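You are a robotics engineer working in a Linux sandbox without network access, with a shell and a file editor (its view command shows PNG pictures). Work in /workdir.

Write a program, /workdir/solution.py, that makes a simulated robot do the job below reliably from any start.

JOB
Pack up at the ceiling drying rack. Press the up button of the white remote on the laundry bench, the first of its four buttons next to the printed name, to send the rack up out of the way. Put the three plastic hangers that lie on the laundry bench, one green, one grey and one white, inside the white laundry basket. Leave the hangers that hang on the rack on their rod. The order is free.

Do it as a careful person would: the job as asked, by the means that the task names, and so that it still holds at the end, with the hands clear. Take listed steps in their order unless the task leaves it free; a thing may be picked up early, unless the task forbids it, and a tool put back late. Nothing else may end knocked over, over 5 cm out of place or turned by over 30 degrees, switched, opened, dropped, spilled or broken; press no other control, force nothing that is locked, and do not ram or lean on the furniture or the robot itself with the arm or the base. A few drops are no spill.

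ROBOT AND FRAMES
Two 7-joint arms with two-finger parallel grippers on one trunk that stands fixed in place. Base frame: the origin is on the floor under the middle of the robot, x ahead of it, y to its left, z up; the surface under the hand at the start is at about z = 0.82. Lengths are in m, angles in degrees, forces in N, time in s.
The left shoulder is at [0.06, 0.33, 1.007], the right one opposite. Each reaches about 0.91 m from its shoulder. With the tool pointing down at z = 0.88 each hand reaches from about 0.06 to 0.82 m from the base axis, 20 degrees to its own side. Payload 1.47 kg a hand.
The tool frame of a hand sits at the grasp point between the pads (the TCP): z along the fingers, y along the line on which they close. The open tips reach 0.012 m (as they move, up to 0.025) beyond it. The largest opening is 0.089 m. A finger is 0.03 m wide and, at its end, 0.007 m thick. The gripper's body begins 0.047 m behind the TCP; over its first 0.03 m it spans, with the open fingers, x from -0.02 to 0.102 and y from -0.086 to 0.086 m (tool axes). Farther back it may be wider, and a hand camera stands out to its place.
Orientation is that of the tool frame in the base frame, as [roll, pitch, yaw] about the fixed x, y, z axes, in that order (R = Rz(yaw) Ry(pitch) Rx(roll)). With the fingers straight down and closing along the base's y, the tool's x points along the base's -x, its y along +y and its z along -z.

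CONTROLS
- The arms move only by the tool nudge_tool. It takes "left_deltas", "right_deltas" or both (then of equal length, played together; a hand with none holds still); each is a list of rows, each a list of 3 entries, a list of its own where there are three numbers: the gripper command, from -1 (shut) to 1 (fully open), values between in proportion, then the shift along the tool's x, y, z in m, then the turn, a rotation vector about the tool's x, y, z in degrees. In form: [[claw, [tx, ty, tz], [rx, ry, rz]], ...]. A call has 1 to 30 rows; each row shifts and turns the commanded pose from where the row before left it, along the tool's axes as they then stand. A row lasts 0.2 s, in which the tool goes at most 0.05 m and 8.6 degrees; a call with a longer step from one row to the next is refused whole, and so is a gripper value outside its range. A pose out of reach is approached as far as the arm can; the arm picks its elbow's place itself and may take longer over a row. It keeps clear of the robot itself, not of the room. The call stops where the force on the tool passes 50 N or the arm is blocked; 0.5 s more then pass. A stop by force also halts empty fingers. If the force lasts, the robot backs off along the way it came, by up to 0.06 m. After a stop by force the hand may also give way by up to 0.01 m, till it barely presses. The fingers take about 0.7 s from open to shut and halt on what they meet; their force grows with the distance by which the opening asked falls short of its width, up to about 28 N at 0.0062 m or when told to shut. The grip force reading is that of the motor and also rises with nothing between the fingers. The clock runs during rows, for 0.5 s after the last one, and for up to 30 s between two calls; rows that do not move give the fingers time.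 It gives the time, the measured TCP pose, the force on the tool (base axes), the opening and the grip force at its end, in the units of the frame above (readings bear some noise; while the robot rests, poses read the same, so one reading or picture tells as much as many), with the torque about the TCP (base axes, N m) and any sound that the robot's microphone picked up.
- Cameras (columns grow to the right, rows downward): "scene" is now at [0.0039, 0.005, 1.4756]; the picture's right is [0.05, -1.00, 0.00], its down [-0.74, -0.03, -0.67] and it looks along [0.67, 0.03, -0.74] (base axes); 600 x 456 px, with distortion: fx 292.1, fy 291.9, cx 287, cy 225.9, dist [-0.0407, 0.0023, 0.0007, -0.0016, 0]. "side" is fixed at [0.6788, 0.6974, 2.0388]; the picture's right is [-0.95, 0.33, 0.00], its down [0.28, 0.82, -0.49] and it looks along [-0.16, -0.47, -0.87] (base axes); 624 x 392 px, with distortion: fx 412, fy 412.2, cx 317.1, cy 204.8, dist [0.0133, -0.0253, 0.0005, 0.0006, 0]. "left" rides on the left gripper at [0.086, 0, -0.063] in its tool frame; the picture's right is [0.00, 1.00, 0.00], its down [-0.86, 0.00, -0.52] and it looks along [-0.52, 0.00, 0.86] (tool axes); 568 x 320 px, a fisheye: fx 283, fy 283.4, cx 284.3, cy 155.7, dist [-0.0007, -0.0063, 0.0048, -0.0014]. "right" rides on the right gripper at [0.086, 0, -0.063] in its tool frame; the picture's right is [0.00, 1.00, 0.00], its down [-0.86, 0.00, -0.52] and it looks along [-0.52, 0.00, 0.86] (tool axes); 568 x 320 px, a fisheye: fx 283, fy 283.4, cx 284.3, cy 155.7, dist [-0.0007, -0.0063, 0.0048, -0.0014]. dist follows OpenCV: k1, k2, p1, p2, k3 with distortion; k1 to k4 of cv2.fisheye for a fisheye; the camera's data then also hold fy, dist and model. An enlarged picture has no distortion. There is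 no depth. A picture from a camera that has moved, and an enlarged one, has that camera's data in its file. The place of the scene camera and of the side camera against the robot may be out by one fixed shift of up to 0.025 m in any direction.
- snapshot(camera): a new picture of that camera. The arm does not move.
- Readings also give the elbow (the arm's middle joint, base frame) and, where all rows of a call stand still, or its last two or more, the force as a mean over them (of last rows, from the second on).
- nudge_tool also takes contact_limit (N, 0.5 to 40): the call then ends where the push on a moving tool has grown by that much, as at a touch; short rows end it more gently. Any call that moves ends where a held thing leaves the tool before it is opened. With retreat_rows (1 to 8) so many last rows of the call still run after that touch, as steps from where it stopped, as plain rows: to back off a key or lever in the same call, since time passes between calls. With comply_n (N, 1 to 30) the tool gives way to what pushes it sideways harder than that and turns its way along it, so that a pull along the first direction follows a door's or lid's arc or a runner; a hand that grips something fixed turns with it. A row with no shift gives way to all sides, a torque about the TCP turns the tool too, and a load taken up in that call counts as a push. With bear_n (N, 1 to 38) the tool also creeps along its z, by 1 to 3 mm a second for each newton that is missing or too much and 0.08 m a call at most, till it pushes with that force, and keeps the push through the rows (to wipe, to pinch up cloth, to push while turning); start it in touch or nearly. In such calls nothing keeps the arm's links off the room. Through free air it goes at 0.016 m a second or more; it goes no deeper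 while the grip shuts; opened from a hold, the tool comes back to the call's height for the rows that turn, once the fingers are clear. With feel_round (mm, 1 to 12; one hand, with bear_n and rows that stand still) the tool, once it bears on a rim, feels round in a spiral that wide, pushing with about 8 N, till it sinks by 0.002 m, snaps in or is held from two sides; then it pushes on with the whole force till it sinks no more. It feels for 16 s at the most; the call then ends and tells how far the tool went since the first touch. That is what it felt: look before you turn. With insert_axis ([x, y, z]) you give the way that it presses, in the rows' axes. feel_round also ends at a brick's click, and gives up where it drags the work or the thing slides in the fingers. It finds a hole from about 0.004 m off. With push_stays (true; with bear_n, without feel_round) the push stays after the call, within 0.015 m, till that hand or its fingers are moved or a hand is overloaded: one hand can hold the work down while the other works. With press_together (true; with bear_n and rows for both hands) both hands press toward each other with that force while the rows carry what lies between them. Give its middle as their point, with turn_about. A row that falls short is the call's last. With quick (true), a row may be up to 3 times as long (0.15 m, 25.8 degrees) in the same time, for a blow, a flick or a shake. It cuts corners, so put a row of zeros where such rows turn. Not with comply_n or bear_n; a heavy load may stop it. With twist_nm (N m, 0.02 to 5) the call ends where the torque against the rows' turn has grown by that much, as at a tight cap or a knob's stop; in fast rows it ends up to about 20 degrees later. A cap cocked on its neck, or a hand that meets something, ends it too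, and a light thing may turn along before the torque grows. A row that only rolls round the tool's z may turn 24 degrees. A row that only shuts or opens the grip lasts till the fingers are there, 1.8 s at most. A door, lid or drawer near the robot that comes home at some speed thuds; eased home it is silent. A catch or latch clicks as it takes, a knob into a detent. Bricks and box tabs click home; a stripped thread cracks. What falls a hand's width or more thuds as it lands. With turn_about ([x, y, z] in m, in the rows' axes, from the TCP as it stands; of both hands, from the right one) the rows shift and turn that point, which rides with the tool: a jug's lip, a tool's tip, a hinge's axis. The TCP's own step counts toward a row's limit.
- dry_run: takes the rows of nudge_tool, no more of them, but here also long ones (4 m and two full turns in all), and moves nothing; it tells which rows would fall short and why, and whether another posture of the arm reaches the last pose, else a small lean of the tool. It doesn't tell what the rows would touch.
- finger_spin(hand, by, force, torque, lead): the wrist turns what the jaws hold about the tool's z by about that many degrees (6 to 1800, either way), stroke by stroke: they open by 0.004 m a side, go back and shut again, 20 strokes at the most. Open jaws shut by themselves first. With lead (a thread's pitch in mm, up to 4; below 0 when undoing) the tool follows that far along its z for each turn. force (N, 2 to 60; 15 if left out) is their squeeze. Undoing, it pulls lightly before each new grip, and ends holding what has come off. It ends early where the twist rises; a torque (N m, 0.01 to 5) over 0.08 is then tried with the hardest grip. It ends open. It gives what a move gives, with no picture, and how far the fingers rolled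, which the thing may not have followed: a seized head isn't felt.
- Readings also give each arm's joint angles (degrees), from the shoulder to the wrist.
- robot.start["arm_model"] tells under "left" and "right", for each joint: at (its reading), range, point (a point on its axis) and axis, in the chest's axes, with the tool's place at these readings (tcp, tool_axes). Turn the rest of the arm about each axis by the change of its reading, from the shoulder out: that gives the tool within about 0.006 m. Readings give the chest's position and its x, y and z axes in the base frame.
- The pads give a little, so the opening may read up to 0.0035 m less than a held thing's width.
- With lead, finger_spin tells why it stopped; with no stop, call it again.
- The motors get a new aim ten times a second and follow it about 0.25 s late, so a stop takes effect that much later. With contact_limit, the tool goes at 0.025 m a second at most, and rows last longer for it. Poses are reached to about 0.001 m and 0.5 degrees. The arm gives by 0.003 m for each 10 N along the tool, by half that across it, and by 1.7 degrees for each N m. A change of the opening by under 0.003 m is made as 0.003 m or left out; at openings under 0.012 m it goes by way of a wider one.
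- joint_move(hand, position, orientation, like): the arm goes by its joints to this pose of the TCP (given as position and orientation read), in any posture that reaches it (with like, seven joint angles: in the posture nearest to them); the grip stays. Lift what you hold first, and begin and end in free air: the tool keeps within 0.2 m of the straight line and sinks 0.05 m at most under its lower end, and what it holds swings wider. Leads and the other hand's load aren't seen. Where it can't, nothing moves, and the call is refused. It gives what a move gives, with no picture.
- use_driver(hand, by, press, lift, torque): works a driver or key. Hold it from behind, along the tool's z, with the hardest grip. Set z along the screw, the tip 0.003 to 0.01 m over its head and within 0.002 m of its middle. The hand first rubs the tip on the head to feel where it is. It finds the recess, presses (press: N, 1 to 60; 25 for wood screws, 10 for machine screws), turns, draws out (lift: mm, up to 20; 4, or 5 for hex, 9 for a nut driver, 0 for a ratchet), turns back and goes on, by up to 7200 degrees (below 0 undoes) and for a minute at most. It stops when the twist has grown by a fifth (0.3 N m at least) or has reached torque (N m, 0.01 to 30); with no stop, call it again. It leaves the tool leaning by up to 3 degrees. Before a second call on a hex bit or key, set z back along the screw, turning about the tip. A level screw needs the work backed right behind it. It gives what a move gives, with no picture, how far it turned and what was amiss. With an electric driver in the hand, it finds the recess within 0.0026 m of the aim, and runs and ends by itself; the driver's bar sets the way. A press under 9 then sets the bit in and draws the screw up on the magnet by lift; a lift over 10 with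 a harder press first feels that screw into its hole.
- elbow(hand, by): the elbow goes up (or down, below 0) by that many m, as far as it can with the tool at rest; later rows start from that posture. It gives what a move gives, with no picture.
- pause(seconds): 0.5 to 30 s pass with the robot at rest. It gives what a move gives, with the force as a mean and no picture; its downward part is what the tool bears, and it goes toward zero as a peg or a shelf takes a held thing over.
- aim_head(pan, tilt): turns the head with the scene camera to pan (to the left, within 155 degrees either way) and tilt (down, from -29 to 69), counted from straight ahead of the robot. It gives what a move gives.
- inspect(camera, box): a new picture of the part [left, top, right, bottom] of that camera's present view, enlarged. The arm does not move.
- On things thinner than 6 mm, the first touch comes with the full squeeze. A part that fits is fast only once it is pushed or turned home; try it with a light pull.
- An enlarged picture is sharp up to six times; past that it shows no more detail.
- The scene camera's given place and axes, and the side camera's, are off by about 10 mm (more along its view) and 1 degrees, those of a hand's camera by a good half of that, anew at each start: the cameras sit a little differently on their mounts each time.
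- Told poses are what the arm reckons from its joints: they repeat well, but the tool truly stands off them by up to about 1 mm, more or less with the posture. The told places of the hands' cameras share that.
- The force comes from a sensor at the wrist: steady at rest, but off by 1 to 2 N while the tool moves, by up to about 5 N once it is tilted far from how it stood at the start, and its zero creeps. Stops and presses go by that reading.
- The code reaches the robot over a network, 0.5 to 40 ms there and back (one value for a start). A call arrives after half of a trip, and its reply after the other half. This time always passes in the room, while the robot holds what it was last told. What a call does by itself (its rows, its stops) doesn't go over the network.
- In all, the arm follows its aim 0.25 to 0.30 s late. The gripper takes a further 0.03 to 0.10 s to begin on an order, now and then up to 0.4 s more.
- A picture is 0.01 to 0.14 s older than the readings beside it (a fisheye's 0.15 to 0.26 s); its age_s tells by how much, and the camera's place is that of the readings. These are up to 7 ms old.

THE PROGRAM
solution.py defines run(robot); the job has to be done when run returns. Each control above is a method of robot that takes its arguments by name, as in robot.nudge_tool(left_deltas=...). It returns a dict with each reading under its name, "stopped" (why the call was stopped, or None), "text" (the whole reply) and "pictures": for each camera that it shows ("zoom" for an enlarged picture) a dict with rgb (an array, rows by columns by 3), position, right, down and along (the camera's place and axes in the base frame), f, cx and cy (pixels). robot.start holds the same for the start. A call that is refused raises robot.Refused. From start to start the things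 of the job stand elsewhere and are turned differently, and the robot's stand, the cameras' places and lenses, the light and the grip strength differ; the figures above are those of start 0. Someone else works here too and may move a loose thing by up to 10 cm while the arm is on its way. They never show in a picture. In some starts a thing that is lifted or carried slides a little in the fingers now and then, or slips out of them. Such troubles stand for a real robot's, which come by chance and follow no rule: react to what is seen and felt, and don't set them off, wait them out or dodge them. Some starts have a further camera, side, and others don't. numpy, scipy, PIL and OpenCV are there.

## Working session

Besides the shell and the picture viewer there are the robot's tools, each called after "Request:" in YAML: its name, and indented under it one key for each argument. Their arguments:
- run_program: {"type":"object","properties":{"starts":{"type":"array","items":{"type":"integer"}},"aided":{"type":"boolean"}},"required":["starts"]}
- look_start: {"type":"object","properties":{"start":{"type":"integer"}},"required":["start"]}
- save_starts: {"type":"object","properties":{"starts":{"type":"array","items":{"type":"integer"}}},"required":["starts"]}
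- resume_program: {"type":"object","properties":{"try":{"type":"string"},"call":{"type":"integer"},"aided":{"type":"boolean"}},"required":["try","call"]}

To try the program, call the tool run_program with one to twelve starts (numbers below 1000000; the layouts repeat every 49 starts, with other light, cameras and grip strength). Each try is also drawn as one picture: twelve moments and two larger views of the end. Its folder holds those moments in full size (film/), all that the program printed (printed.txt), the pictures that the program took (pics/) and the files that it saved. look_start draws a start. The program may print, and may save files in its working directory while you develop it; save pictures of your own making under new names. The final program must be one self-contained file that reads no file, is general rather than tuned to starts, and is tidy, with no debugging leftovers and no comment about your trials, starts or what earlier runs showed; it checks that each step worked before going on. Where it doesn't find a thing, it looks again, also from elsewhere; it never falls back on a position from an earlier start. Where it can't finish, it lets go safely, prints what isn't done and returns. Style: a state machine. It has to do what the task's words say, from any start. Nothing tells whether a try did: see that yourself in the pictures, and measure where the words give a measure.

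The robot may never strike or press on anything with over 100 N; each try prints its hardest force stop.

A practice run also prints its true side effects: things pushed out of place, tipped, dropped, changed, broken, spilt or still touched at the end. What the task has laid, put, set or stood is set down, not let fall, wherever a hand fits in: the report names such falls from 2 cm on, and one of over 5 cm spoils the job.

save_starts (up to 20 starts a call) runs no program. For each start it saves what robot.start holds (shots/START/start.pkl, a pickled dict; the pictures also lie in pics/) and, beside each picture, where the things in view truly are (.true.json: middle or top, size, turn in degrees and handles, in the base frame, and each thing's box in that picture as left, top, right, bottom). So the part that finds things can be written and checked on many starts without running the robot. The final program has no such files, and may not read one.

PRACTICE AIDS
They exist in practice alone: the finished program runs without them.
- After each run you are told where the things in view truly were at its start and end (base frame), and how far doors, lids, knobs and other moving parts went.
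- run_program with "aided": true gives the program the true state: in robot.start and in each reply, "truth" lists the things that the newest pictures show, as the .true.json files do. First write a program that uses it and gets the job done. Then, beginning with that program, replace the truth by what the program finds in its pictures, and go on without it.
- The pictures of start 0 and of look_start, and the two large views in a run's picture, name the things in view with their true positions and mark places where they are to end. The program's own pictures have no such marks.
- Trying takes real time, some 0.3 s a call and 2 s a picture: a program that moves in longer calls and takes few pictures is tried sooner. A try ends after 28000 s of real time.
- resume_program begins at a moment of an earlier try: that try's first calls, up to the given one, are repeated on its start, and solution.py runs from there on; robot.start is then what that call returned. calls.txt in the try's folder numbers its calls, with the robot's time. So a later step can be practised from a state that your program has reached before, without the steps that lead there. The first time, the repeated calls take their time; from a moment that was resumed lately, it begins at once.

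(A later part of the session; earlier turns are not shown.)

```bash
cd /workdir/dev; cat p2_vision.py
```

```text
# ---------------------------------------------------------------- outlines

class Outline:
    """Edge points of a thing in its own frame. Each edge has its brighter side on its left."""

    def __init__(self, lines, spacing):
        points, tangents = [], []
        for line in lines:
            line = resample(np.pad(line, ((0, 0), (0, 3 - line.shape[1]))), spacing)
            points.append((line[1:] + line[:-1]) / 2)
            tangents.append(unit(np.diff(line, axis=0)))
        self.points, self.tangents = np.vstack(points), np.vstack(tangents)


def hanger_outline(least_width, spacing):
    lines = []
    for bar in hanger_bars():
        bar = resample(bar, 0.004)
        left = unit(np.gradient(bar[:, :2], axis=0)) @ [[0, 1], [-1, 0]]
        half = np.maximum(bar[:, 2:], least_width) / 2
        lines += [bar[:, :2] - half * left, (bar[:, :2] + half * left)[::-1]]
    return Outline(lines, spacing)


def remote_outline(eye):
    """As seen from a point in the remote's frame: the near sides show down to the bench."""
    body = resample(rounded_box(*REMOTE_HALF, 0.006), 0.004)
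    outward = np.gradient(body, axis=0) @ [[0, -1], [1, 0]]
    near = ((eye[:2] - body) * outward).sum(1) > 0
    rings = [(button + rounded_box(0.0075, 0.0075, 0.0075))[::-1] for button in REMOTE_BUTTONS]
    return Outline([np.c_[body, np.where(near, 0.002 - REMOTE_TOP, -0.002)]] + rings, 0.004)


def finger_outline():
    """The open fingers as their hand's camera sees them."""
    inner, outer, tip = FULL_GAP / 2 + 0.0005, FULL_GAP / 2 + 0.0075, -TIP_OPEN
    edges = np.array([[(0.015, outer, tip + 0.016), (0.015, outer, tip + 0.002)],
                      [(0.015, outer - 0.001, tip), (0.015, inner + 0.002, tip)],
                      [(0.011, inner, tip), (-0.012, inner, tip)],
                      [(-0.015, inner, tip + 0.004), (-0.015, inner, tip + 0.024)]])
    return Outline([*edges, *(edges[:, ::-1] * [1, -1, 1])], 0.001)


HANGER_OUTLINE = hanger_outline(0.0, 0.006)
HANGER_ROUGH_OUTLINE = hanger_outline(0.011, 0.008)
RIM_OUTLINE = Outline([rounded_box(*BASKET_RIM), rounded_box(*BASKET_MOUTH)[::-1]], 0.012)
REMOTE_OUTLINE = remote_outline(np.zeros(3))
FINGER_OUTLINE = finger_outline()


# ---------------------------------------------------------------- pictures

def edge_field(image, blur, faint):
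    """The gradient, scaled so that any clear edge gives about 1 at its middle."""
    image = cv2.GaussianBlur(image, (0, 0), blur)
    field = np.dstack([cv2.Sobel(image, cv2.CV_32F, *order, scale=1 / 8) for order in ((1, 0), (0, 1))])
    size = 2 * round(2 * blur) + 1
    strongest = cv2.dilate(np.linalg.norm(field, axis=2), np.ones((size, size), np.uint8))
    return field / (strongest + faint / blur)[..., None]


def read_at(image, u, v):
    return cv2.remap(image, np.float32(np.atleast_2d(u)), np.float32(np.atleast_2d(v)), cv2.INTER_LINEAR)


class View:
    """One picture with its camera. "pale" is high on all that lacks the wood's colour."""

    def __init__(self, picture):
        self.picture = picture
        self.position = np.array(picture["position"], float)
        self.axes = np.array([picture[name] for name in ("right", "down", "along")], float).T
        red, _, blue = np.log(picture["rgb"].astype(np.float32) + 12).transpose(2, 0, 1)
        self.channels = {"pale": blue - red, "bright": blue, "white": 2 * blue - red}
        self.fields = {}
        self.fisheye = picture.get("model") == "fisheye"
        self.clear = np.pad(np.ones(np.array(red.shape) - 4, np.float32), 2)
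        if self.fisheye:
            v, u = np.indices(red.shape)
            self.clear[np.hypot(u - picture["cx"], v - picture["cy"]) > 61 * DEG * picture["f"]] = 0

    def project(self, points):
        """Pixel columns and rows of the points; far off the picture for those behind it."""
        picture = self.picture
        x, y, z = np.moveaxis((points - self.position) @ self.axes, -1, 0)
        off_axis = np.hypot(x, y) + 1e-9
        angle = np.arctan2(off_axis, z)
        k = picture.get("dist")
        if self.fisheye:
            t = angle ** 2
            scale = angle * (1 + t * (k[0] + t * (k[1] + t * (k[2] + t * k[3])))) / off_axis
            a, b = x * scale, y * scale
        else:
            a, b = x / np.maximum(z, 1e-3), y / np.maximum(z, 1e-3)
            if k is not None:
                t = np.minimum(a * a + b * b, 4.0)
                scale = 1 + t * (k[0] + t * (k[1] + t * k[4]))
                a, b = (a * scale + 2 * k[2] * a * b + k[3] * (t + 2 * a * a),
                        b * scale + 2 * k[3] * a * b + k[2] * (t + 2 * b * b))
        u = picture["cx"] + picture["f"] * a
        v = picture["cy"] + picture.get("fy", picture["f"]) * b
        return np.where(angle < (100 if self.fisheye else 62) * DEG, u, -1000.0), v

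    def moved(self, correction):
        view = copy.copy(self)
        view.position, view.axes = to_room(correction, self.position[None])[0], axes_of(correction) @ self.axes
        return view

    def without(self, shapes, border):
        """This view less the convex shapes that sets of points span, with a border in pixels."""
        view = copy.copy(self)
        view.clear = self.clear.copy()
        for u, v in zip(*self.project(np.array(shapes))):
            if (u > -1000).any():
                hull = cv2.convexHull(np.int32(np.c_[u, v][u > -1000]))
                cv2.fillConvexPoly(view.clear, hull, 0)
                cv2.polylines(view.clear, [hull], True, 0, 2 * border + 1)
        return view

    def edges_along(self, outline, poses, channel, blur):
        """For each pose and outline point: how well an edge agrees there, and whether it shows."""
        if (channel, blur) not in self.fields:
            self.fields[channel, blur] = edge_field(self.channels[channel], blur, 0.008)
        count = len(outline.points)
        both = np.vstack([outline.points, outline.points + 0.001 * outline.tangents])
        u, v = self.project(to_room(np.atleast_2d(poses), both))
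        left = unit(np.stack([v[:, count:] - v[:, :count], u[:, :count] - u[:, count:]], -1))
        u, v = u[:, :count], v[:, :count]
        shows = read_at(self.clear, u, v)
        return (read_at(self.fields[channel, blur], u, v) * left).sum(-1) * shows, shows

    def from_above(self, image, z, area, step):
        """The image as it would look from straight above if all lay at height z."""
        x, y = np.meshgrid(np.arange(area[0], area[1], step), np.arange(area[2], area[3], step))
        u, v = self.project(np.dstack([x, y, np.full_like(x, z)]))
        return read_at(image, u, v), read_at(self.clear, u, v)


def agreement(views, outline, poses, channel, blur, least_share):
    """The mean edge agreement over what shows of the outline; less where little of it shows."""
    seen = [view.edges_along(outline, poses, channel, blur) for view in views]
    shows = sum(shows.sum(1) for _, shows in seen)
    return sum(agrees.sum(1) for agrees, _ in seen) / np.maximum(shows, least_share * len(outline.points))


def climb(score, start, spread, rounds=10, tries=120):
    """Cross-entropy search for the best pose near a start. A spread of 0 holds an entry fixed."""
    noise = np.random.default_rng(0)
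    best, middle, shape = np.array(start, float), np.array(start, float), np.diag(np.square(spread))
    for _ in range(rounds):
        poses = noise.multivariate_normal(middle, shape, tries)
        poses[0] = best
        ranked = poses[np.argsort(-score(poses))[:tries // 8]]
        best, middle = ranked[0], ranked.mean(0)
        shape = 0.3 * shape + 0.7 * np.cov(ranked.T)
    return best


def fit(views, outline, channel, start, spread, least_share, sharpest=1.0):
    """The pose near the start at which the outline fits best, and its agreement."""
    pose = start
    for blur, share in ((2 * sharpest, 1.0), (sharpest, 0.3)):
        pose = climb(lambda poses: agreement(views, outline, poses, channel, blur, least_share),
                     pose, share * np.array(spread), rounds=7)
    return pose, agreement(views, outline, pose, channel, sharpest, least_share)[0]


def best_of(fits):
    return max(fits, key=lambda pair: pair[1])


def blur_at(view, pose):
    """A blur in pixels that covers the outlines' own errors at this distance."""
    pixels = 0.0009 * view.picture["f"] / np.linalg.norm(pose[:3] - view.position)
    return max(1.0, round(2 * pixels) / 2)


def scan(view, outline, channel, z, area, yaws, step, least_share, count):
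    """The most promising level poses of an outline at height z with their middle in the area."""
    half = math.ceil(np.linalg.norm(outline.points, axis=1).max() / step) + 1
    wide = np.array(area) + half * step * np.array([-1, 1, -1, 1])
    image, shows = view.from_above(view.channels[channel], z, wide, step / 2)
    image, shows = cv2.pyrDown(image), np.float32(cv2.erode(shows, np.ones((7, 7)))[::2, ::2] > 0.5)
    field = edge_field(image, 1.0, 0.008) * shows[..., None]
    layers = (field[..., 0].copy(), field[..., 1].copy(), shows)
    scores = []
    for yaw in yaws:
        turn = axes_of(pose_of(0, 0, 0, yaw)).T
        cells = np.rint(outline.points @ turn / step).astype(int) + half
        tangents = outline.tangents @ turn
        sums = []
        for layer, weights in zip(layers, (-tangents[:, 1], tangents[:, 0], 1.0)):
            kernel = np.zeros((2 * half + 1, 2 * half + 1), np.float32)
            np.add.at(kernel, (cells[:, 1], cells[:, 0]), weights)
            sums.append(cv2.matchTemplate(layer, kernel, cv2.TM_CCORR))
        scores.append((sums[0] + sums[1]) / np.maximum(sums[2], least_share * len(cells)))
    scores, poses, near = np.array(scores), [], round(0.02 / step)
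    for _ in range(count):
        turn, row, column = np.unravel_index(scores.argmax(), scores.shape)
        poses.append(pose_of(area[0] + column * step, area[2] + row * step, z, yaws[turn]))
        alike = np.abs(wrap(yaws - yaws[turn])) < 15 * DEG
        scores[alike, max(row - near, 0):row + near + 1, max(column - near, 0):column + near + 1] = -1
    return poses


def around(pose, reach):
    return pose[0] - reach, pose[0] + reach, pose[1] - reach, pose[1] + reach


def camera_correction(view, outline, true_pose, step, turn):
    """The move that takes a camera from its told place to its true one, by a thing of known pose."""
    shifts = np.array(list(itertools.product(np.arange(-8, 9) * step, repeat=3)))
    poses = true_pose + np.pad(shifts, ((0, 0), (0, 3)))
    starts = poses[np.argsort(-agreement([view], outline, poses, "bright", 3.0, 1.0))[:5]]
    seen, score = best_of(fit([view], outline, "bright", start, [0.6 * step] * 3 + [turn] * 3, 1.0) for start in starts)
    return compose(true_pose, invert(seen)), score


def without_fingers(view, hand_pose, gap):
    tip = np.interp(gap, [0.036, 0.058, FULL_GAP], [TIP_NARROW, 0.0227, TIP_OPEN])
    sections = ([(0, 0), (0.008, 0), (0, 0.04), (0.010, 0.04)], [(0, 0.02), (0.018, 0.02), (0, 0.07), (0.035, 0.07)])
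    shapes = [[(x, sign * (gap / 2 + y), z - tip) for x in (-0.016, 0.016) for y, z in section]
              for sign in (-1, 1) for section in sections]
    return view.without(to_room(hand_pose, np.array(shapes)), 3)


def basket_ring(basket, size, z):
    return to_room(raised(basket, z), np.pad(resample(rounded_box(*size), 0.03), ((0, 0), (0, 1))))


def without_basket(view, basket):
    rings = (BASKET_RIM, RIM_Z), (BASKET_RIM, RIM_Z - 0.02), (BASKET_FLOOR, BENCH_Z)
    return view.without([np.vstack([basket_ring(basket, *ring) for ring in rings])], 3)


def only_basket_floor(view, basket):
    floor = copy.copy(view)
    floor.clear = view.clear - view.without([basket_ring(basket, BASKET_FLOOR, FLOOR_Z + 0.01)], 6).clear
    return floor


def without_hanger(view, hanger):
    dashes = HANGER_OUTLINE.points[:, None] + HANGER_OUTLINE.tangents[:, None] * [[-0.003], [0.003]]
    return view.without(to_room(hanger, dashes), round(2 * blur_at(view, hanger)))


# ---------------------------------------------------------------- finding things

ALL_YAWS = np.arange(0, 360, 3) * DEG
# The least agreement that counts as a find. A hanger stands out less against the basket.
FINGERS_SEEN, RIM_SEEN, RIM_PLAIN, REMOTE_SEEN, HELD_SEEN = 0.55, 0.25, 0.6, 0.5, 0.33
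HANGER_SEEN = {BENCH_Z: 0.52, RIM_Z: 0.35, FLOOR_Z: 0.18}


def yaws_about(yaw, degrees):
    return yaw + np.arange(-degrees, degrees + 1, 3) * DEG


def find_rim(views, area, yaws):
    starts = [start for view in views for start in scan(view, RIM_OUTLINE, "bright", RIM_Z, area, yaws, 0.006, 0.4, 3)]
    return best_of(fit(views, RIM_OUTLINE, "bright", start, [0.008, 0.008, 0, 0.03, 0, 0], 0.5 * len(views))
                   for start in starts)


def find_remote(view, area):
    starts = scan(view, REMOTE_OUTLINE, "white", BENCH_Z + REMOTE_TOP, area, ALL_YAWS[::2], 0.003, 0.8, 6)
    return best_of(fit([view], remote_outline(to_local(start, view.position)), "white", start,
                       [0.003, 0.003, 0, 0.06, 0, 0], 0.8, blur_at(view, start)) for start in starts)


def fit_hanger(view, start, spread, channel="pale"):
    return fit([view], HANGER_OUTLINE, channel, start, spread, 0.35, blur_at(view, start))


def hanger_agreement(view, poses, blur, channel="pale"):
    return agreement([view], HANGER_OUTLINE, poses, channel, blur, 0.35)


def find_hangers(view, area, support_z, yaws=ALL_YAWS):
    """The hangers that lie at that height, level or propped up a little, the clearest first."""
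    fits, found, least = [], [], HANGER_SEEN[support_z]
    for start in scan(view, HANGER_ROUGH_OUTLINE, "pale", support_z + HANGER_THICKNESS / 2, area, yaws, 0.005, 0.4, 6):
        pose, score = fit_hanger(view, start, [0.004, 0.004, 0, 0.025, 0, 0])
        if score > 0.7 * least:
            propped, better = fit_hanger(view, raised(pose, pose[2] + 0.006), [0.005, 0.005, 0.005, 0.025, 0.04, 0.04])
            fits.append((propped, better) if better > score + 0.06 else (pose, score))
    for pose, _ in sorted(fits, key=lambda pair: -pair[1]):
        T.scores.append(round(float(hanger_agreement(view, pose, blur_at(view, pose))[0]), 2))  #DBG
        if hanger_agreement(view, pose, blur_at(view, pose))[0] > least:
            found.append(pose)
            view = without_hanger(view, pose)
    return found


def find_held(view, hand_pose, held):
    """A gripped hanger's pose in the hand's frame. It may have swung about the pinch."""
    from_pinch = compose(pose_of(0, 0, GRASP_HEIGHT), held)
    swung = np.array([compose(hand_pose, compose(pose_of(0, 0, -GRASP_HEIGHT, 0, (0, angle)), from_pinch))
                      for angle in np.arange(-30, 31, 1.5) * DEG])
    pose, score = best_of(fit_hanger(view, swung[hanger_agreement(view, swung, 3.0, channel).argmax()],
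                                     [0.003, 0.003, 0.002, 0.02, 0.02, 0.02], channel) for channel in ("pale", "bright"))
    return compose(invert(hand_pose), pose), score


def lowest_rod_elevation(view):
    """The angle above the horizon of the lowest long level bar ahead, which is the rack's rod."""
    azimuths, elevations = np.arange(-30, 30, 0.2) * DEG, np.arange(-10, 36, 0.2) * DEG
    across, up = np.meshgrid(np.tan(azimuths), np.tan(elevations))
    u, v = view.project(view.position + np.dstack([np.ones_like(up), across, up]))
    image = cv2.GaussianBlur(read_at(view.channels["bright"], u, v), (0, 0), sigmaX=3, sigmaY=1)
    shows = cv2.erode(read_at(view.clear, u, v), np.ones((15, 15)))
    darker = np.minimum(np.roll(image, 5, 0), np.roll(image, -5, 0)) - image
    lines = cv2.HoughLines(np.uint8((darker > 0.06) & (shows > 0.5)), 1, 0.5 * DEG, int(0.6 * len(azimuths)),
                           min_theta=84 * DEG, max_theta=96 * DEG)
    if lines is None:
        return math.nan
    rho, theta = lines[:, 0].T
    rows = (rho - len(azimuths) / 2 * np.cos(theta)) / np.sin(theta)
    return elevations[0] + rows.min() * 0.2 * DEG
```

```bash
cd /workdir/dev; cat p3_plan.py p4_body.py
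```

```text
# ---------------------------------------------------------------- arm model and paths

SHOULDER = {hand: np.array([0.06, 0.33 * SIDE[hand], 1.007]) for hand in HANDS}
UPPER_ARM, FOREARM, FOREARM_BEND = 0.2977, 0.3512, 12.75 * DEG
WRIST_BACK, WRIST_ASIDE = 0.247, 0.076
MOST_STRETCH = 0.628  # from the shoulder to the wrist
MOST_TWIST = 155 * DEG  # of the hand against the arm's heading
MARGIN = 0.035
POSE_SCALE = np.array([1, 1, 1, 0.3, 0.3, 0.3])


def hanger_spheres():
    bars = [resample(bar, 0.025) for bar in hanger_bars()]
    hook = np.array([[0, 50, 4], [-20, 80, 6], [20, 80, 6], [-14, 101, 6], [14, 101, 6], [0, 106, 4]]) / 1000
    flat = np.vstack(bars + [hook])
    return np.c_[flat[:, :2], np.zeros(len(flat))], flat[:, 2] / 2


HANGER_POINTS, HANGER_RADII = hanger_spheres()


def hand_spheres(gap):
    pairs = np.array([[0, gap / 2 + 0.004, -0.010, 0.016], [0, gap / 2 + 0.010, 0.020, 0.020],
                      [0, gap / 4 + 0.035, 0.060, 0.030], [0, 0.020, 0.105, 0.045]])
    singles = np.array([[0, 0, 0.155, 0.046], [0, 0, 0.205, 0.046], [0, 0, 0.255, 0.046],
                        [0.086, 0, 0.065, 0.028], [0.055, 0, 0.110, 0.025], [-0.045, 0, 0.125, 0.025]])
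    spheres = np.vstack([pairs, pairs * [1, -1, 1, 1], singles])
    return spheres[:, :3], spheres[:, 3]


def arm_spheres(hand, poses):
    """Spheres round the links with the elbow up, and how far the arm is stretched."""
    shoulder, up = SHOULDER[hand], axes_of(poses)[:, :, 2]
    flange = poses[:, :3] + WRIST_BACK * up
    forearm = unit(flange - shoulder)
    for _ in range(3):
        wrist = flange - WRIST_ASIDE * unit(forearm - (forearm * up).sum(1, keepdims=True) * up)
        stretch = np.linalg.norm(wrist - shoulder, axis=1, keepdims=True)
        along = (wrist - shoulder) / stretch
        aside = unit(np.cross([0.0, 0.0, 1.0], along))
        ahead = np.minimum((UPPER_ARM ** 2 - FOREARM ** 2 + stretch ** 2) / (2 * stretch), UPPER_ARM)
        elbow = shoulder + ahead * along + np.sqrt(np.maximum(UPPER_ARM ** 2 - ahead ** 2, 0)) * np.cross(along, aside)
        direct = unit(wrist - elbow)
        forearm = math.cos(FOREARM_BEND) * direct - math.sin(FOREARM_BEND) * np.cross(direct, aside)
    spheres = [(wrist - back * forearm + sign * wide * aside, radius) for sign in (-1, 1)
               for back, wide, radius in ((0, 0.04, 0.048), (0.06, 0.04, 0.048), (0.12, 0.02, 0.048))]
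    spheres += [(wrist - back * forearm, 0.052) for back in (0.18, 0.24, 0.30)]
    spheres += [(elbow + sign * 0.04 * aside, 0.06) for sign in (-1, 1)] + [((elbow + shoulder) / 2, 0.06)]
    return np.stack([centre for centre, _ in spheres], 1), np.array([r for _, r in spheres]), stretch[:, 0]


def arm_heading(hand, poses):
    return np.arctan2(poses[..., 1] - SHOULDER[hand][1], poses[..., 0] - SHOULDER[hand][0])


def within_twist(hand, pose):
    """The same pose with the yaw that the wrist can reach."""
    heading = arm_heading(hand, pose)
    return pose_of(*pose[:3], heading + wrap(pose[3] - heading), pose[4:])


def within_reach(hand, pose):
    """An upright pose, leaned back about the fingertips as far as the arm's reach calls for."""
    heading, tips = arm_heading(hand, pose), raised(pose, pose[2] - TIP_NARROW)
    poses = np.array([compose(pose_of(*tips[:4], (lean * math.sin(heading), -lean * math.cos(heading))),
                              pose_of(0, 0, TIP_NARROW)) for lean in np.arange(26) * DEG])
    return poses[np.argmin(np.maximum(arm_spheres(hand, poses)[2], MOST_STRETCH + 0.005))]


def hinge(values):
    return np.square(np.maximum(values, 0))


class Planner:
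    """Judges a hand's poses and bends its paths. "held" is a hanger's pose in the hand's frame."""

    def __init__(self, hand, basket, gap, held=None):
        self.hand, self.basket = hand, basket
        self.points, self.radii = hand_spheres(gap)
        if held is not None:
            self.points = np.vstack([self.points, to_room(held, HANGER_POINTS)])
            self.radii = np.r_[self.radii, HANGER_RADII]

    def measure(self, poses):
        """Each sphere's room to the basket, the carried spheres, and the excess stretch and twist."""
        links, link_radii, stretch = arm_spheres(self.hand, poses)
        carried = to_room(poses, self.points)
        room = basket_distance(self.basket, np.concatenate([links, carried], 1)) - np.r_[link_radii, self.radii]
        twist = np.abs(poses[:, 3] - arm_heading(self.hand, poses))
        return room, carried, stretch - MOST_STRETCH, twist - MOST_TWIST

    def strain(self, poses, lowest=0.0):
        room, carried, stretch, twist = self.measure(poses)
        near_trunk = hinge(0.18 - carried[..., 0]).sum(1)
        low = hinge(BENCH_Z + lowest - (carried[..., 2] - self.radii)).sum(1) if lowest else 0
        return (hinge(MARGIN - room).sum(1) + near_trunk + low + 4 * hinge(stretch) + 0.2 * hinge(twist)
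                + 0.001 * np.square(poses[:, 4:]).sum(1))

    def worst(self, path):
        """The least room along a path; below 0 where it touches the basket or is out of reach."""
        room, _, stretch, twist = self.measure(np.atleast_2d(path))
        return min(room.min(), 0.015 - stretch.max(), (15 * DEG - twist.max()) / 5)

    def path(self, vias):
        """Poses from the first via to the last, moved a little and evenly to lessen their strain."""
        poses = resample(np.array(vias) * POSE_SCALE, 0.04) / POSE_SCALE
        free = np.ones_like(poses)
        free[[0, -1]] = 0
        probes = np.vstack([np.zeros(6), 2e-4 * np.eye(6)])

        def cost(flat):
            shifts = flat.reshape(-1, 6) * free
            tried = poses + (shifts + probes[:, None]) / POSE_SCALE
            strain = self.strain(tried.reshape(-1, 6), lowest=0.025).reshape(7, -1)
            steps = np.diff(shifts, axis=0)
            slope = (strain[1:] - strain[0]).T / 2e-4 + 0.02 * shifts
            slope[1:] += 0.4 * steps
            slope[:-1] -= 0.4 * steps
            total = strain[0].sum() + 0.01 * np.square(shifts).sum() + 0.2 * np.square(steps).sum()
            return total, (slope * free).ravel()

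        shifts = np.zeros(poses.size)
        for _ in range(8):
            shifts = minimize(cost, shifts, jac=True, method="L-BFGS-B", bounds=np.c_[shifts - 0.015, shifts + 0.015],
                              options={"maxiter": 15, "ftol": 1e-9}).x
        return poses + shifts.reshape(-1, 6) * free / POSE_SCALE


# ---------------------------------------------------------------- ways to move a hanger

GRASP_GAP = 0.036
HOVER_HEIGHT = 0.09
CARRY_Z = RIM_Z + 0.10
NO_BASKET = pose_of(10, 0, RIM_Z)  # in nothing's way

# Where a hanger can be pinched: a pose on the bar, the bar's width, and a cost for a weaker hold.
Site = namedtuple("Site", "pose width cost")
SITES = [Site(pose_of(0.094, -0.027, 0, -16.5 * DEG), 0.014, 0.0),
         Site(pose_of(-0.094, -0.027, 0, 16.5 * DEG), 0.014, 0.0),
         Site(pose_of(0, -0.104, 0), 0.0075, 0.003),
         Site(pose_of(0, -0.0425, 0), 0.0047, 0.004)]
Grasp = namedtuple("Grasp", "hand site turn bed")


def support_under(hanger):
    return RIM_Z if hanger[2] > RIM_Z - 0.05 else BENCH_Z


def bed_pose(basket, turn):
    """A hanger on the basket's floor, with its hook toward one long side or, turned, the other."""
    return compose(raised(basket, FLOOR_Z), compose(pose_of(0, 0, 0, turn), pose_of(0, 0.012, HANGER_THICKNESS / 2)))


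def pinch_pose(grasp, hanger, support_z):
    """The hand upright, with its fingertips on the support to both sides of the bar."""
    x, y, _, heading = compose(hanger, grasp.site.pose)[:4]
    return within_twist(grasp.hand, pose_of(x, y, support_z + TIP_NARROW, heading + grasp.turn))


def best_grasp(basket, hanger, obstacles, misses):
    """Shuns strain, pinches near the obstacles' points, and pinches where one has missed before."""
    def cost(grasp):
        bed = bed_pose(basket, grasp.bed)
        take, put = pinch_pose(grasp, hanger, support_under(hanger)), pinch_pose(grasp, bed, FLOOR_Z)
        poses = np.array([take, raised(take, take[2] + HOVER_HEIGHT), put, raised(put, put[2] + 0.1)])
        crowded = (np.abs(to_local(take, obstacles)) < [0.025, 0.035, 0.06]).all(1).any()
        missed = sum(np.linalg.norm(miss[:3] - take[:3]) < 0.03 for miss in misses)
        hook_first = to_local(bed, hanger[:3])[1] < 0
        return (Planner(grasp.hand, basket, GRASP_GAP).strain(poses).sum() + grasp.site.cost + 0.01 * crowded
                + 0.002 * missed + 0.0004 * hook_first + 0.0002 * (take[3] - put[3]) ** 2)

    return min(itertools.starmap(Grasp, itertools.product(HANDS, SITES, (0, math.pi), (0, math.pi))), key=cost)


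def way_out(basket, hanger):
    """The level shift after which a hanger beside the basket can rise past the rim."""
    if support_under(hanger) == RIM_Z:
        return np.zeros(3)
    headings = np.arange(0, 360, 10) * DEG
    shifts = np.arange(0, 0.25, 0.01)[:, None, None] * np.c_[np.cos(headings), np.sin(headings), 0 * headings]
    shifts = shifts.reshape(-1, 3)
    local = to_local(basket, to_room(hanger, HANGER_POINTS) + shifts[:, None])
    room = rounded_box_distance(local[..., 0], local[..., 1], *BASKET_RIM).min(1)
    return shifts[np.argmax(np.minimum(room, MARGIN + 0.005) - 0.3 * np.linalg.norm(shifts, axis=1))]


def laying_pose(hand, basket, held, bed):
    """The hand's pose that lays the hanger on its bed, as level as the arm's room allows."""
    level = within_twist(hand, compose(bed, invert(held)))
    poses = np.linspace(level, pose_of(*level[:4]), 11)
    tilt = np.square(poses[:, 4:] - level[4:]).sum(1)
    return poses[np.argmin(Planner(hand, basket, GRASP_GAP).strain(poses) + 0.01 * tilt)]


def carry_path(hand, basket, start, held, bed):
    """Up, across and down into the basket; the last step lays the hanger on its bed."""
    end = laying_pose(hand, basket, held, bed)
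    droop = bed[2] - to_room(compose(end, held), HANGER_POINTS)[:, 2].min()
    top, over = raised(start, max(start[2], CARRY_Z)), raised(end, CARRY_Z)
    turned = np.r_[0.6 * top[:3] + 0.4 * over[:3], over[3:]]
    vias = [start, top, turned, over, raised(end, end[2] + droop + 0.04)]
    return np.vstack([Planner(hand, basket, GRASP_GAP, held).path(vias), end])


def high_part(path):
    return np.flatnonzero(path[:, 2] > min(path[:, 2].max(), CARRY_Z) - 0.04)


def on_button(remote, yaw):
    """An upright hand with its shut fingertips on the up button, a little toward the name."""
    return pose_of(*to_room(remote, np.array([[*(REMOTE_BUTTONS[0] + [0.002, 0]), 0.002 + TIP_NARROW]]))[0], yaw)


def best_press(basket, remote):
    """The hand and its pose. The fingertips' long side lies across the row of buttons."""
    def cost(option):
        hand, pose = option
        strain = Planner(hand, basket, 0.0).strain(np.array([pose, raised(pose, pose[2] + 0.07)])).sum()
        return strain + 0.0002 * (pose[3] - SIDE[hand] * 60 * DEG) ** 2

    return min([(hand, within_twist(hand, on_button(remote, remote[3] + turn)))
                for hand, turn in itertools.product(HANDS, (90 * DEG, -90 * DEG))], key=cost)


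# ---------------------------------------------------------------- the robot

class Body:
    """The robot, its newest readings and the corrections to its cameras' places."""

    def __init__(self, robot):
        self.robot, self.readings = robot, robot.start
        self.asked_gaps = {hand: FULL_GAP for hand in HANDS}
        self.corrections = {camera: pose_of(0, 0, 0) for camera in (*HANDS, "scene")}  # a hand's in its frame
        self.finger_scores = {hand: 0.0 for hand in HANDS}

    def call(self, control, **arguments):
        reply = getattr(self.robot, control)(**arguments)
        if "left_position" in reply:
            self.readings = reply
        return reply

    def gap(self, hand):
        return self.readings[hand + "_finger_gap"]

    def pose(self, hand):
        position = np.array(self.readings[hand + "_position"], float)
        axes = Rotation.from_euler("xyz", self.readings[hand + "_orientation"], degrees=True).as_matrix()
        twist = SIDE[hand] * self.readings[hand + "_joint angles"][6] * DEG
        return pose_from_axes(position, axes * TOOL_FLIP, arm_heading(hand, position) + twist)

    def row(self, hand, start, end):
        axes = axes_of(start) * TOOL_FLIP
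        turn = Rotation.from_matrix(axes.T @ (axes_of(end) * TOOL_FLIP)).as_rotvec(degrees=True)
        claw = 2 * self.asked_gaps[hand] / FULL_GAP - 1
        return [claw, ((end[:3] - start[:3]) @ axes).tolist(), turn.tolist()]

    def move(self, hand, path, gap=None, step=0.049, **options):
        """Leads a hand through the poses. Tells whether it got to the last one."""
        if gap is not None:
            self.asked_gaps[hand] = min(gap, FULL_GAP)
        poses = [self.pose(hand)]
        for pose in np.atleast_2d(path):
            change = pose - poses[-1]
            count = max(np.linalg.norm(change[:3]) / step, np.linalg.norm(change[3:]) / (8.4 * DEG), 1)
            poses += list(np.linspace(poses[-1], pose, math.ceil(count) + 1)[1:])
        poses.append(poses[-1])
        rows = [self.row(hand, start, end) for start, end in zip(poses, poses[1:])]
        for first in range(0, len(rows), 30):
            reply = self.call("nudge_tool", **{hand + "_deltas": rows[first:first + 30]}, **options)
            aim = poses[min(first + 30, len(rows))]
            if reply["stopped"] or np.linalg.norm(self.pose(hand)[:3] - aim[:3]) > 0.008:
                "as was asked" in str(reply["stopped"]) or print("   move ended", hand, str(reply["stopped"])[:62], self.pose(hand), aim, reply["text"][-300:] if not reply["stopped"] else "")  #DBG
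                return False
        return True

    def move_to_height(self, hand, z, **options):
        return self.move(hand, raised(self.pose(hand), z), **options)

    def set_gap(self, hand, gap):
        self.asked_gaps[hand] = min(gap, FULL_GAP)
        still = self.row(hand, self.pose(hand), self.pose(hand))
        self.call("nudge_tool", **{hand + "_deltas": [[still[0], [0, 0, 0], [0, 0, 0]]] * 3})

    def raw_view(self, camera):
        return View(self.call("snapshot", camera=camera)["pictures"][camera])

    def corrected(self, camera, view):
        if camera not in HANDS:
            return view.moved(self.corrections[camera])
        pose = self.pose(camera)
        view = view.moved(compose(pose, compose(self.corrections[camera], invert(pose))))
        return without_fingers(view, pose, self.gap(camera))

    def view(self, camera):
        return self.corrected(camera, self.raw_view(camera))

    def calibrated_view(self, hand):
        """A view of a wide open hand's camera, whose place the fingers in it correct."""
        view = self.raw_view(hand)
        correction, score = camera_correction(view.moved(invert(self.pose(hand))), FINGER_OUTLINE, pose_of(0, 0, 0),
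                                              0.003, 0.0)
        print("   calib", hand, correction[:3] * 1000, "%.2f" % score)  #DBG
        if score > max(self.finger_scores[hand], FINGERS_SEEN):
            self.corrections[hand], self.finger_scores[hand] = correction, score
        return self.corrected(hand, view)
```

```bash
cd /workdir/dev; cat p5_job.py
```

```text
# ---------------------------------------------------------------- the job

class State(Enum):
    RAISE_HANDS = auto()
    FIND_BASKET = auto()
    CLEAR_VIEW = auto()
    FIND_REMOTE = auto()
    AIM_AT_BUTTON = auto()
    PRESS_BUTTON = auto()
    WATCH_RACK = auto()
    FIND_HANGER = auto()
    AIM_AT_HANGER = auto()
    GRASP = auto()
    LIFT = auto()
    CARRY = auto()
    SET_DOWN = auto()
    RELEASE = auto()
    RECOVER = auto()
    LOOK_INTO_BASKET = auto()
    WITHDRAW = auto()
    REPORT = auto()


# Poses of the left hand; the right hand's are their mirror images.
BASKET_LOOKOUTS = [pose_of(0.30, 0.17, 1.28, -180 * DEG), pose_of(0.38, 0.24, 1.30, -140 * DEG),
                   pose_of(0.42, 0.15, 1.24, -180 * DEG)]
BENCH_LOOKOUTS = [pose_of(0.45, 0.47, 1.17, 90 * DEG, (15 * DEG, 0)),
                  pose_of(0.58, 0.50, 1.12, 90 * DEG, (15 * DEG, 0)),
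                  pose_of(0.30, 0.28, 1.20, 90 * DEG, (10 * DEG, 0))]
BENCH_GAZE, RACK_GAZE = {"pan": 0, "tilt": 48}, {"pan": 0, "tilt": -10}
RACK_UP_ELEVATION = 25 * DEG
PRESS_FORCES = (10, 22, 36)
TOUCH_FORCE = 3
EMPTY_GAP, RELEASE_OPENING = 0.002, 0.012
MOST_MISSES = 6  # at one hanger

# How often a state may be entered, and where the job goes on once that is used up.
LIMITS = {State.FIND_BASKET: (len(BASKET_LOOKOUTS), State.CLEAR_VIEW),
          State.FIND_REMOTE: (5, State.FIND_HANGER),
          State.AIM_AT_BUTTON: (12, State.FIND_HANGER),
          State.FIND_HANGER: (25, State.WITHDRAW),
          State.AIM_AT_HANGER: (40, State.WITHDRAW),
          State.WITHDRAW: (1, State.REPORT)}


def for_hand(hand, pose):
    return pose * [1, SIDE[hand], 1, SIDE[hand], SIDE[hand], 1]


class Job:
    """Each state is a method that does its step, checks it and returns the next state."""

    def __init__(self, robot):
        self.body = Body(robot)
        self.visits = Counter()
        self.hand = "left"
        self.basket, self.scene_corrected = NO_BASKET, False
        self.remote, self.rack_is_up = None, False
        self.hanger, self.other_hangers, self.bench_searched = None, [], False
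        self.plan, self.held, self.set_down_tries = None, None, 0
        self.misses = []  # the hand's poses at which a pinch came to nothing
        self.laid_at = None  # where the hanger was let go; None if it slipped out
        self.packed = 0

    def run(self):
        state = State.RAISE_HANDS
        while state is not None:
            while not self.may_enter(state):
                state = LIMITS[state][1]
            self.visits[state] += 1
            T.state = state.name  #DBG
            print("== %.1f" % self.body.readings["time"], state.name, self.hand)  #DBG
            try:
                state = getattr(self, state.name.lower())()
            except self.body.robot.Refused as refusal:
                print("The robot refused a call:", refusal)
                state = State.WITHDRAW

    def may_enter(self, state):
        return state not in LIMITS or self.visits[state] < LIMITS[state][0]

    # ------------------------------------------------------------ moves and looks that states share

    def travel(self, hand, goal, gap=None):
        """Takes an empty hand to a pose, round the basket. Tells whether it got there."""
        start = self.body.pose(hand)
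        if np.abs(goal - start).max() < 0.01 and gap is None:
            return True
        vias = [start, goal]
        planner = Planner(hand, self.basket, max(self.body.gap(hand), gap or 0))
        if planner.worst(np.linspace(start, goal, 20)) < min(planner.worst(vias), 0.02) - 0.005:
            vias = [start, raised(start, max(start[2], CARRY_Z)), raised(goal, max(goal[2], CARRY_Z)), goal]
        return self.body.move(hand, planner.path(vias), gap)

    def park(self, lookout=BENCH_LOOKOUTS[0]):
        for hand in sorted(HANDS, key=lambda hand: hand != self.hand):
            self.travel(hand, for_hand(hand, lookout))

    def hover(self, hand, pose, height, gap):
        """Takes a hand to a place over the pose, with the other hand out of the way."""
        self.hand = hand
        other = HANDS[1 - HANDS.index(hand)]
        self.travel(other, for_hand(other, BENCH_LOOKOUTS[0]))
        return self.travel(hand, within_reach(hand, raised(pose, pose[2] + height)), gap)

    def bench_views(self, lookouts):
        for lookout in lookouts:
            self.park(lookout)
            self.follow_basket()
            for camera in (*HANDS, "scene"):
                yield without_basket(self.body.view(camera), self.basket)

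    def follow_basket(self):
        """Looks whether the basket has been moved, and takes note of where it stands now."""
        if not self.scene_corrected:
            return False
        views = [self.body.view("scene")]
        stays = agreement(views, RIM_OUTLINE, self.basket, "bright", 1.0, 0.5)[0]
        if stays > RIM_PLAIN:
            return False
        pose, score = find_rim(views, around(self.basket, 0.15), yaws_about(self.basket[3], 45))
        moved = score > max(stays + 0.15, 0.75 * RIM_PLAIN)
        print("   basket", "MOVED" * bool(moved), (pose - self.basket)[:4], "score %.2f stays %.2f" % (score, stays), T.basket(pose))  #DBG
        if moved:
            self.basket = pose
        return moved

    def follow_held(self):
        """Looks how the hanger sits in the fingers. Tells whether it was seen there."""
        held, score = find_held(self.body.view(self.hand), self.body.pose(self.hand), self.held)
        print("   held", held, "%.2f" % score, self.body.gap(self.hand), T.held(self.body.pose(self.hand)))  #DBG
        if score > HELD_SEEN:
            self.held = held
        return score > HELD_SEEN

    def holds(self):
        return self.held is not None and self.body.gap(self.hand) > EMPTY_GAP

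    def path_to_bed(self):
        bed = bed_pose(self.basket, self.plan.bed)
        return carry_path(self.hand, self.basket, self.body.pose(self.hand), self.held, bed)

    def pinch(self):
        return pinch_pose(self.plan, self.hanger, support_under(self.hanger))

    def let_go(self):
        """Opens the fingers a little and draws them straight up off the hanger."""
        body, hand = self.body, self.hand
        self.laid_at, self.held = compose(body.pose(hand), self.held), None
        body.set_gap(hand, body.gap(hand) + RELEASE_OPENING)
        body.move_to_height(hand, body.pose(hand)[2] + 0.04, step=0.02)

    # ------------------------------------------------------------ states: getting ready

    def raise_hands(self):
        """A hand that is as low as the basket first draws gently away to its own side."""
        for hand in HANDS:
            aside = self.body.pose(hand) + for_hand(hand, pose_of(0, 0.15, 0))
            if aside[2] < CARRY_Z:
                self.body.move(hand, [aside, raised(aside, BASKET_LOOKOUTS[0][2])], step=0.008)
        self.body.call("aim_head", **BENCH_GAZE)
        return State.FIND_BASKET

    def find_basket(self):
        body = self.body
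        for hand in HANDS:
            body.move(hand, for_hand(hand, BASKET_LOOKOUTS[self.visits[State.FIND_BASKET] - 1]), gap=FULL_GAP)
        views = [body.calibrated_view(hand) for hand in HANDS]
        basket, score = find_rim(views, BASKET_AREA, yaws_about(0, 90))
        print("   basket", basket[:4], "%.2f" % score, T.basket(basket))  #DBG
        if score < RIM_SEEN:
            return State.FIND_BASKET
        self.basket = basket
        return State.CLEAR_VIEW if min(body.finger_scores.values()) > FINGERS_SEEN else State.FIND_BASKET

    def clear_view(self):
        """Parks the hands, and takes the scene camera's true place from where it shows the basket."""
        body = self.body
        for hand in HANDS:
            self.travel(hand, for_hand(hand, BENCH_LOOKOUTS[0]), gap=GRASP_GAP)
        if self.basket is not NO_BASKET:
            correction, score = camera_correction(body.raw_view("scene"), RIM_OUTLINE, self.basket, 0.007, 0.015)
            print("   scene", correction.round(5).tolist(), "%.2f" % score)  #DBG
            if score > RIM_PLAIN:
                body.corrections["scene"], self.scene_corrected = correction, True
        return State.FIND_REMOTE

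    # ------------------------------------------------------------ states: the rack

    def find_remote(self):
        for view in self.bench_views(np.roll(BENCH_LOOKOUTS, self.visits[State.FIND_REMOTE], axis=0)):
            remote, score = find_remote(view, BENCH_AREA)
            print("   remote", remote[:4], "%.2f" % score, T.remote(remote))  #DBG
            if score > REMOTE_SEEN:
                self.remote = remote
                return State.AIM_AT_BUTTON
        return State.FIND_HANGER

    def aim_at_button(self):
        for height in (0.07, 0.015):
            arrived = self.hover(*best_press(self.basket, self.remote), height, gap=0.0)
            seen, score = find_remote(self.body.view(self.hand), around(self.remote, 0.13))
            print("   remote", seen[:4], "%.2f" % score, T.remote(seen))  #DBG
            if score < REMOTE_SEEN:
                return State.FIND_REMOTE
            moved, self.remote = offset(REMOTE_OUTLINE.points, seen, self.remote), seen
            if moved > 0.02 or not arrived:
                return State.AIM_AT_BUTTON
        return State.PRESS_BUTTON

    def press_button(self):
        """Presses ever harder till the button clicks, as long as it is met where it should be."""
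        body, hand = self.body, self.hand
        press = within_reach(hand, on_button(self.remote, body.pose(hand)[3]))
        for force in PRESS_FORCES:
            body.move(hand, raised(press, press[2] + 0.005), step=0.004)
            body.move(hand, raised(press, press[2] - 0.003 - 0.0004 * force), step=0.001, contact_limit=force)
            met, clicked = abs(body.pose(hand)[2] - press[2]) < 0.006, "click" in str(body.readings.get("heard"))
            print("   pressed", body.pose(hand)[2], clicked)  #DBG
            if clicked or not met:
                break
        body.move_to_height(hand, press[2] + 0.03)
        return State.WATCH_RACK if clicked or met else State.AIM_AT_BUTTON

    def watch_rack(self):
        """Waits till the rack's rod stands still, and sees how high it is then."""
        body = self.body
        self.park()
        body.call("aim_head", **RACK_GAZE)
        elevation = lowest_rod_elevation(body.view("scene"))
        for _ in range(8):
            body.call("pause", seconds=6)
            before, elevation = elevation, lowest_rod_elevation(body.view("scene"))
            print("   rod %.1f %.1f" % (before / DEG, elevation / DEG))  #DBG
            if abs(elevation - before) < 0.5 * DEG:
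                break
        body.call("aim_head", **BENCH_GAZE)
        self.rack_is_up = elevation > RACK_UP_ELEVATION
        if not self.rack_is_up and self.may_enter(State.FIND_REMOTE):
            return State.FIND_REMOTE
        return State.WITHDRAW if self.bench_searched else State.FIND_HANGER

    # ------------------------------------------------------------ states: the hangers

    def hanger_sightings(self):
        slipped = self.visits[State.RECOVER] > 0
        if slipped:
            self.park()
            yield find_hangers(self.body.view("scene"), around(self.basket, 0.33), RIM_Z)
        for view in self.bench_views(BENCH_LOOKOUTS if slipped or self.packed < HANGER_COUNT else BENCH_LOOKOUTS[:1]):
            yield find_hangers(view, BENCH_AREA, BENCH_Z)

    def find_hanger(self):
        """Of several, one that has come to lie anew goes first, for it may lie on another."""
        def novelty(hanger):
            return min((offset(HANGER_POINTS, hanger, other) for other in self.other_hangers), default=0)

        def misses_at(hanger):
            return sum(np.linalg.norm(miss[:3] - hanger[:3]) < 0.125 for miss in self.misses)

        self.bench_searched = True
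        for found in self.hanger_sightings() if self.basket is not NO_BASKET else ():
            print("   hangers", T.pop(), [(pose[:4], T.hanger(pose)) for pose in found])  #DBG
            self.packed = min(self.packed, max(HANGER_COUNT - len(found), 0))
            worth_trying = [hanger for hanger in found if misses_at(hanger) < MOST_MISSES]
            if worth_trying:
                self.hanger = max(worth_trying, key=novelty)
                self.other_hangers = [hanger for hanger in found if hanger is not self.hanger]
                self.bench_searched = False
                return State.AIM_AT_HANGER
        return State.WATCH_RACK

    def aim_at_hanger(self):
        obstacles = [np.empty((0, 3))] + [to_room(other, HANGER_OUTLINE.points) for other in self.other_hangers]
        if self.remote is not None:
            obstacles.append(to_room(self.remote, REMOTE_OUTLINE.points))
        self.plan = best_grasp(self.basket, self.hanger, np.vstack(obstacles), self.misses)
        arrived = self.hover(self.plan.hand, self.pinch(), HOVER_HEIGHT, GRASP_GAP)
        if self.follow_basket():
            return State.AIM_AT_HANGER
        view, support_z = self.body.view(self.hand), support_under(self.hanger)
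        if support_z == BENCH_Z:
            view = without_basket(view, self.basket)
        found = find_hangers(view, around(self.hanger, 0.12), support_z, yaws_about(self.hanger[3], 45))
        print("   site", self.plan.site.pose[:2], self.plan.turn, T.pop(), [(pose, T.hanger(pose)) for pose in found])  #DBG
        if not found or not arrived:
            self.misses.append(self.pinch())
            return State.FIND_HANGER
        expected = self.hanger
        self.hanger = min(found, key=lambda hanger: offset(HANGER_POINTS, hanger, expected))
        return State.GRASP if offset(HANGER_POINTS, self.hanger, expected) < 0.03 else State.AIM_AT_HANGER

    def grasp(self):
        """Feels for the support with the fingertips, so that they take the bar's whole thickness."""
        body, hand, pinch = self.body, self.hand, self.pinch()
        if body.move(hand, [raised(pinch, pinch[2] + 0.05), raised(pinch, pinch[2] + 0.02)], step=0.025):
            body.move(hand, raised(pinch, pinch[2] - 0.008), step=0.003, contact_limit=TOUCH_FORCE)
        touch = body.pose(hand)[2]
        print("   touch %.4f" % touch)  #DBG
        if touch < pinch[2] + 0.002:
            body.move_to_height(hand, touch + 0.0005)
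            body.set_gap(hand, 0.0)
            print("   gap", body.gap(hand), T.held(body.pose(hand)))  #DBG
            level = pose_of(*self.hanger[:2], pinch[2] - GRASP_HEIGHT, self.hanger[3])
            self.held, self.set_down_tries = compose(invert(body.pose(hand)), level), 0
            if abs(body.gap(hand) - self.plan.site.width) < 0.3 * self.plan.site.width and self.follow_held():
                return State.LIFT
            if self.holds():
                self.let_go()
            self.held = None
        self.misses.append(pinch)
        body.move_to_height(hand, pinch[2] + 0.05, step=0.02)
        return State.FIND_HANGER

    def lift(self):
        """Takes the hanger out from under the basket's rim, and up beside it."""
        body, hand = self.body, self.hand
        start = body.pose(hand)
        pinned = basket_wall_distance(self.basket, to_room(self.hanger, HANGER_POINTS))[0].min() < 0.01
        off_bench = raised(start, start[2] + (0.001 if pinned else 0.025))
        out = off_bench + pose_of(*way_out(self.basket, self.hanger))
        body.move(hand, [off_bench, out, raised(out, start[2] + 0.06)], step=0.015)
        if not self.holds():
            self.misses.append(start)
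            return State.RECOVER
        path = self.path_to_bed()
        body.move(hand, path[:high_part(path)[0] + 1])
        return State.CARRY if self.holds() else State.RECOVER

    def carry(self):
        self.follow_basket()
        self.follow_held()
        if self.holds():
            path = self.path_to_bed()
            print("   room %.3f" % Planner(self.hand, self.basket, GRASP_GAP, self.held).worst(path[:-1]), path[-1, 4:] / DEG)  #DBG
            self.body.move(self.hand, path[:high_part(path)[-1] + 1])
        return State.SET_DOWN if self.holds() else State.RECOVER

    def set_down(self):
        """Lowers the hanger till it bears on the floor or on the hangers that lie there."""
        body, hand = self.body, self.hand
        self.set_down_tries += 1
        self.follow_basket()
        self.follow_held()
        path = self.path_to_bed()
        print("   room %.3f" % Planner(self.hand, self.basket, GRASP_GAP, self.held).worst(path[:-1]), path[-1, 4:] / DEG)  #DBG
        if self.holds():
            body.move(hand, path[:-1])
            print("   low", body.gap(hand), T.held(body.pose(hand)))  #DBG
        if self.holds():
            body.move_to_height(hand, path[-1, 2] - 0.01, step=0.004, contact_limit=TOUCH_FORCE)
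        print("   down %.4f" % (body.pose(hand)[2] - path[-1, 2]), body.gap(hand), T.held(body.pose(hand)))  #DBG
        if not self.holds():
            return State.RECOVER
        too_high = body.pose(hand)[2] - path[-1, 2] > HANGER_THICKNESS * self.packed + 0.02
        return State.SET_DOWN if too_high and self.set_down_tries < 3 else State.RELEASE

    def release(self):
        self.let_go()
        return State.LOOK_INTO_BASKET

    def recover(self):
        """The fingers stay shut till they are high, or they might take the hanger up from within."""
        pose = self.body.pose(self.hand)
        print("   LOST", pose, T.all())  #DBG
        aside, height = basket_wall_distance(self.basket, compose(pose, self.held)[:3])
        self.laid_at, self.held = None, None
        self.body.move_to_height(self.hand, max(pose[2], min(pose[2] + 0.05, CARRY_Z)))
        may_be_inside = aside < (0.1 if height > BASKET_HEIGHT else 0)
        return State.LOOK_INTO_BASKET if may_be_inside else State.FIND_HANGER

    def look_into_basket(self):
        """Counts the hanger if it is seen where it was laid or, after a slip, anywhere on the floor."""
        over = pinch_pose(self.plan, bed_pose(self.basket, self.plan.bed), FLOOR_Z)
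        self.hover(self.hand, over, CARRY_Z - over[2], None)
        self.follow_basket()
        yaws = np.r_[yaws_about(self.basket[3], 24), yaws_about(self.basket[3] + math.pi, 24)]
        for camera in (self.hand, "scene"):
            view = only_basket_floor(self.body.view(camera), self.basket)
            found = find_hangers(view, around(self.basket, 0.08), FLOOR_Z, yaws)
            print("   inside", T.pop(), [(pose[:4], T.hanger(pose)) for pose in found], T.all())  #DBG
            if any(self.laid_at is None or offset(HANGER_POINTS, hanger, self.laid_at) < 0.07 for hanger in found):
                self.packed += 1
                break
        return State.FIND_HANGER

    # ------------------------------------------------------------ states: the end

    def withdraw(self):
        """Sets down what a hand still holds, and parks the hands."""
        if self.holds():
            self.body.move_to_height(self.hand, BENCH_Z + TIP_NARROW, step=0.004, contact_limit=TOUCH_FORCE)
            self.let_go()
        self.park()
        return State.REPORT

    def report(self):
        undone = []
        if not self.rack_is_up:
            undone.append("the rack was not seen to go up" if self.remote is not None else "the remote was not found")
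        if self.basket is NO_BASKET:
            undone.append("no upright basket was found, so the hangers still lie on the bench")
        elif self.packed < HANGER_COUNT:
            undone.append(f"only {self.packed} of {HANGER_COUNT} hangers were seen to lie in the basket")
        print("Not done: " + "; ".join(undone) + "." if undone else "The rack is up and the hangers lie in the basket.")


def run(robot):
    robot = T.wrap(robot)  #DBG
    T.guard(Job(robot)); return  #DBG
    Job(robot).run()
```

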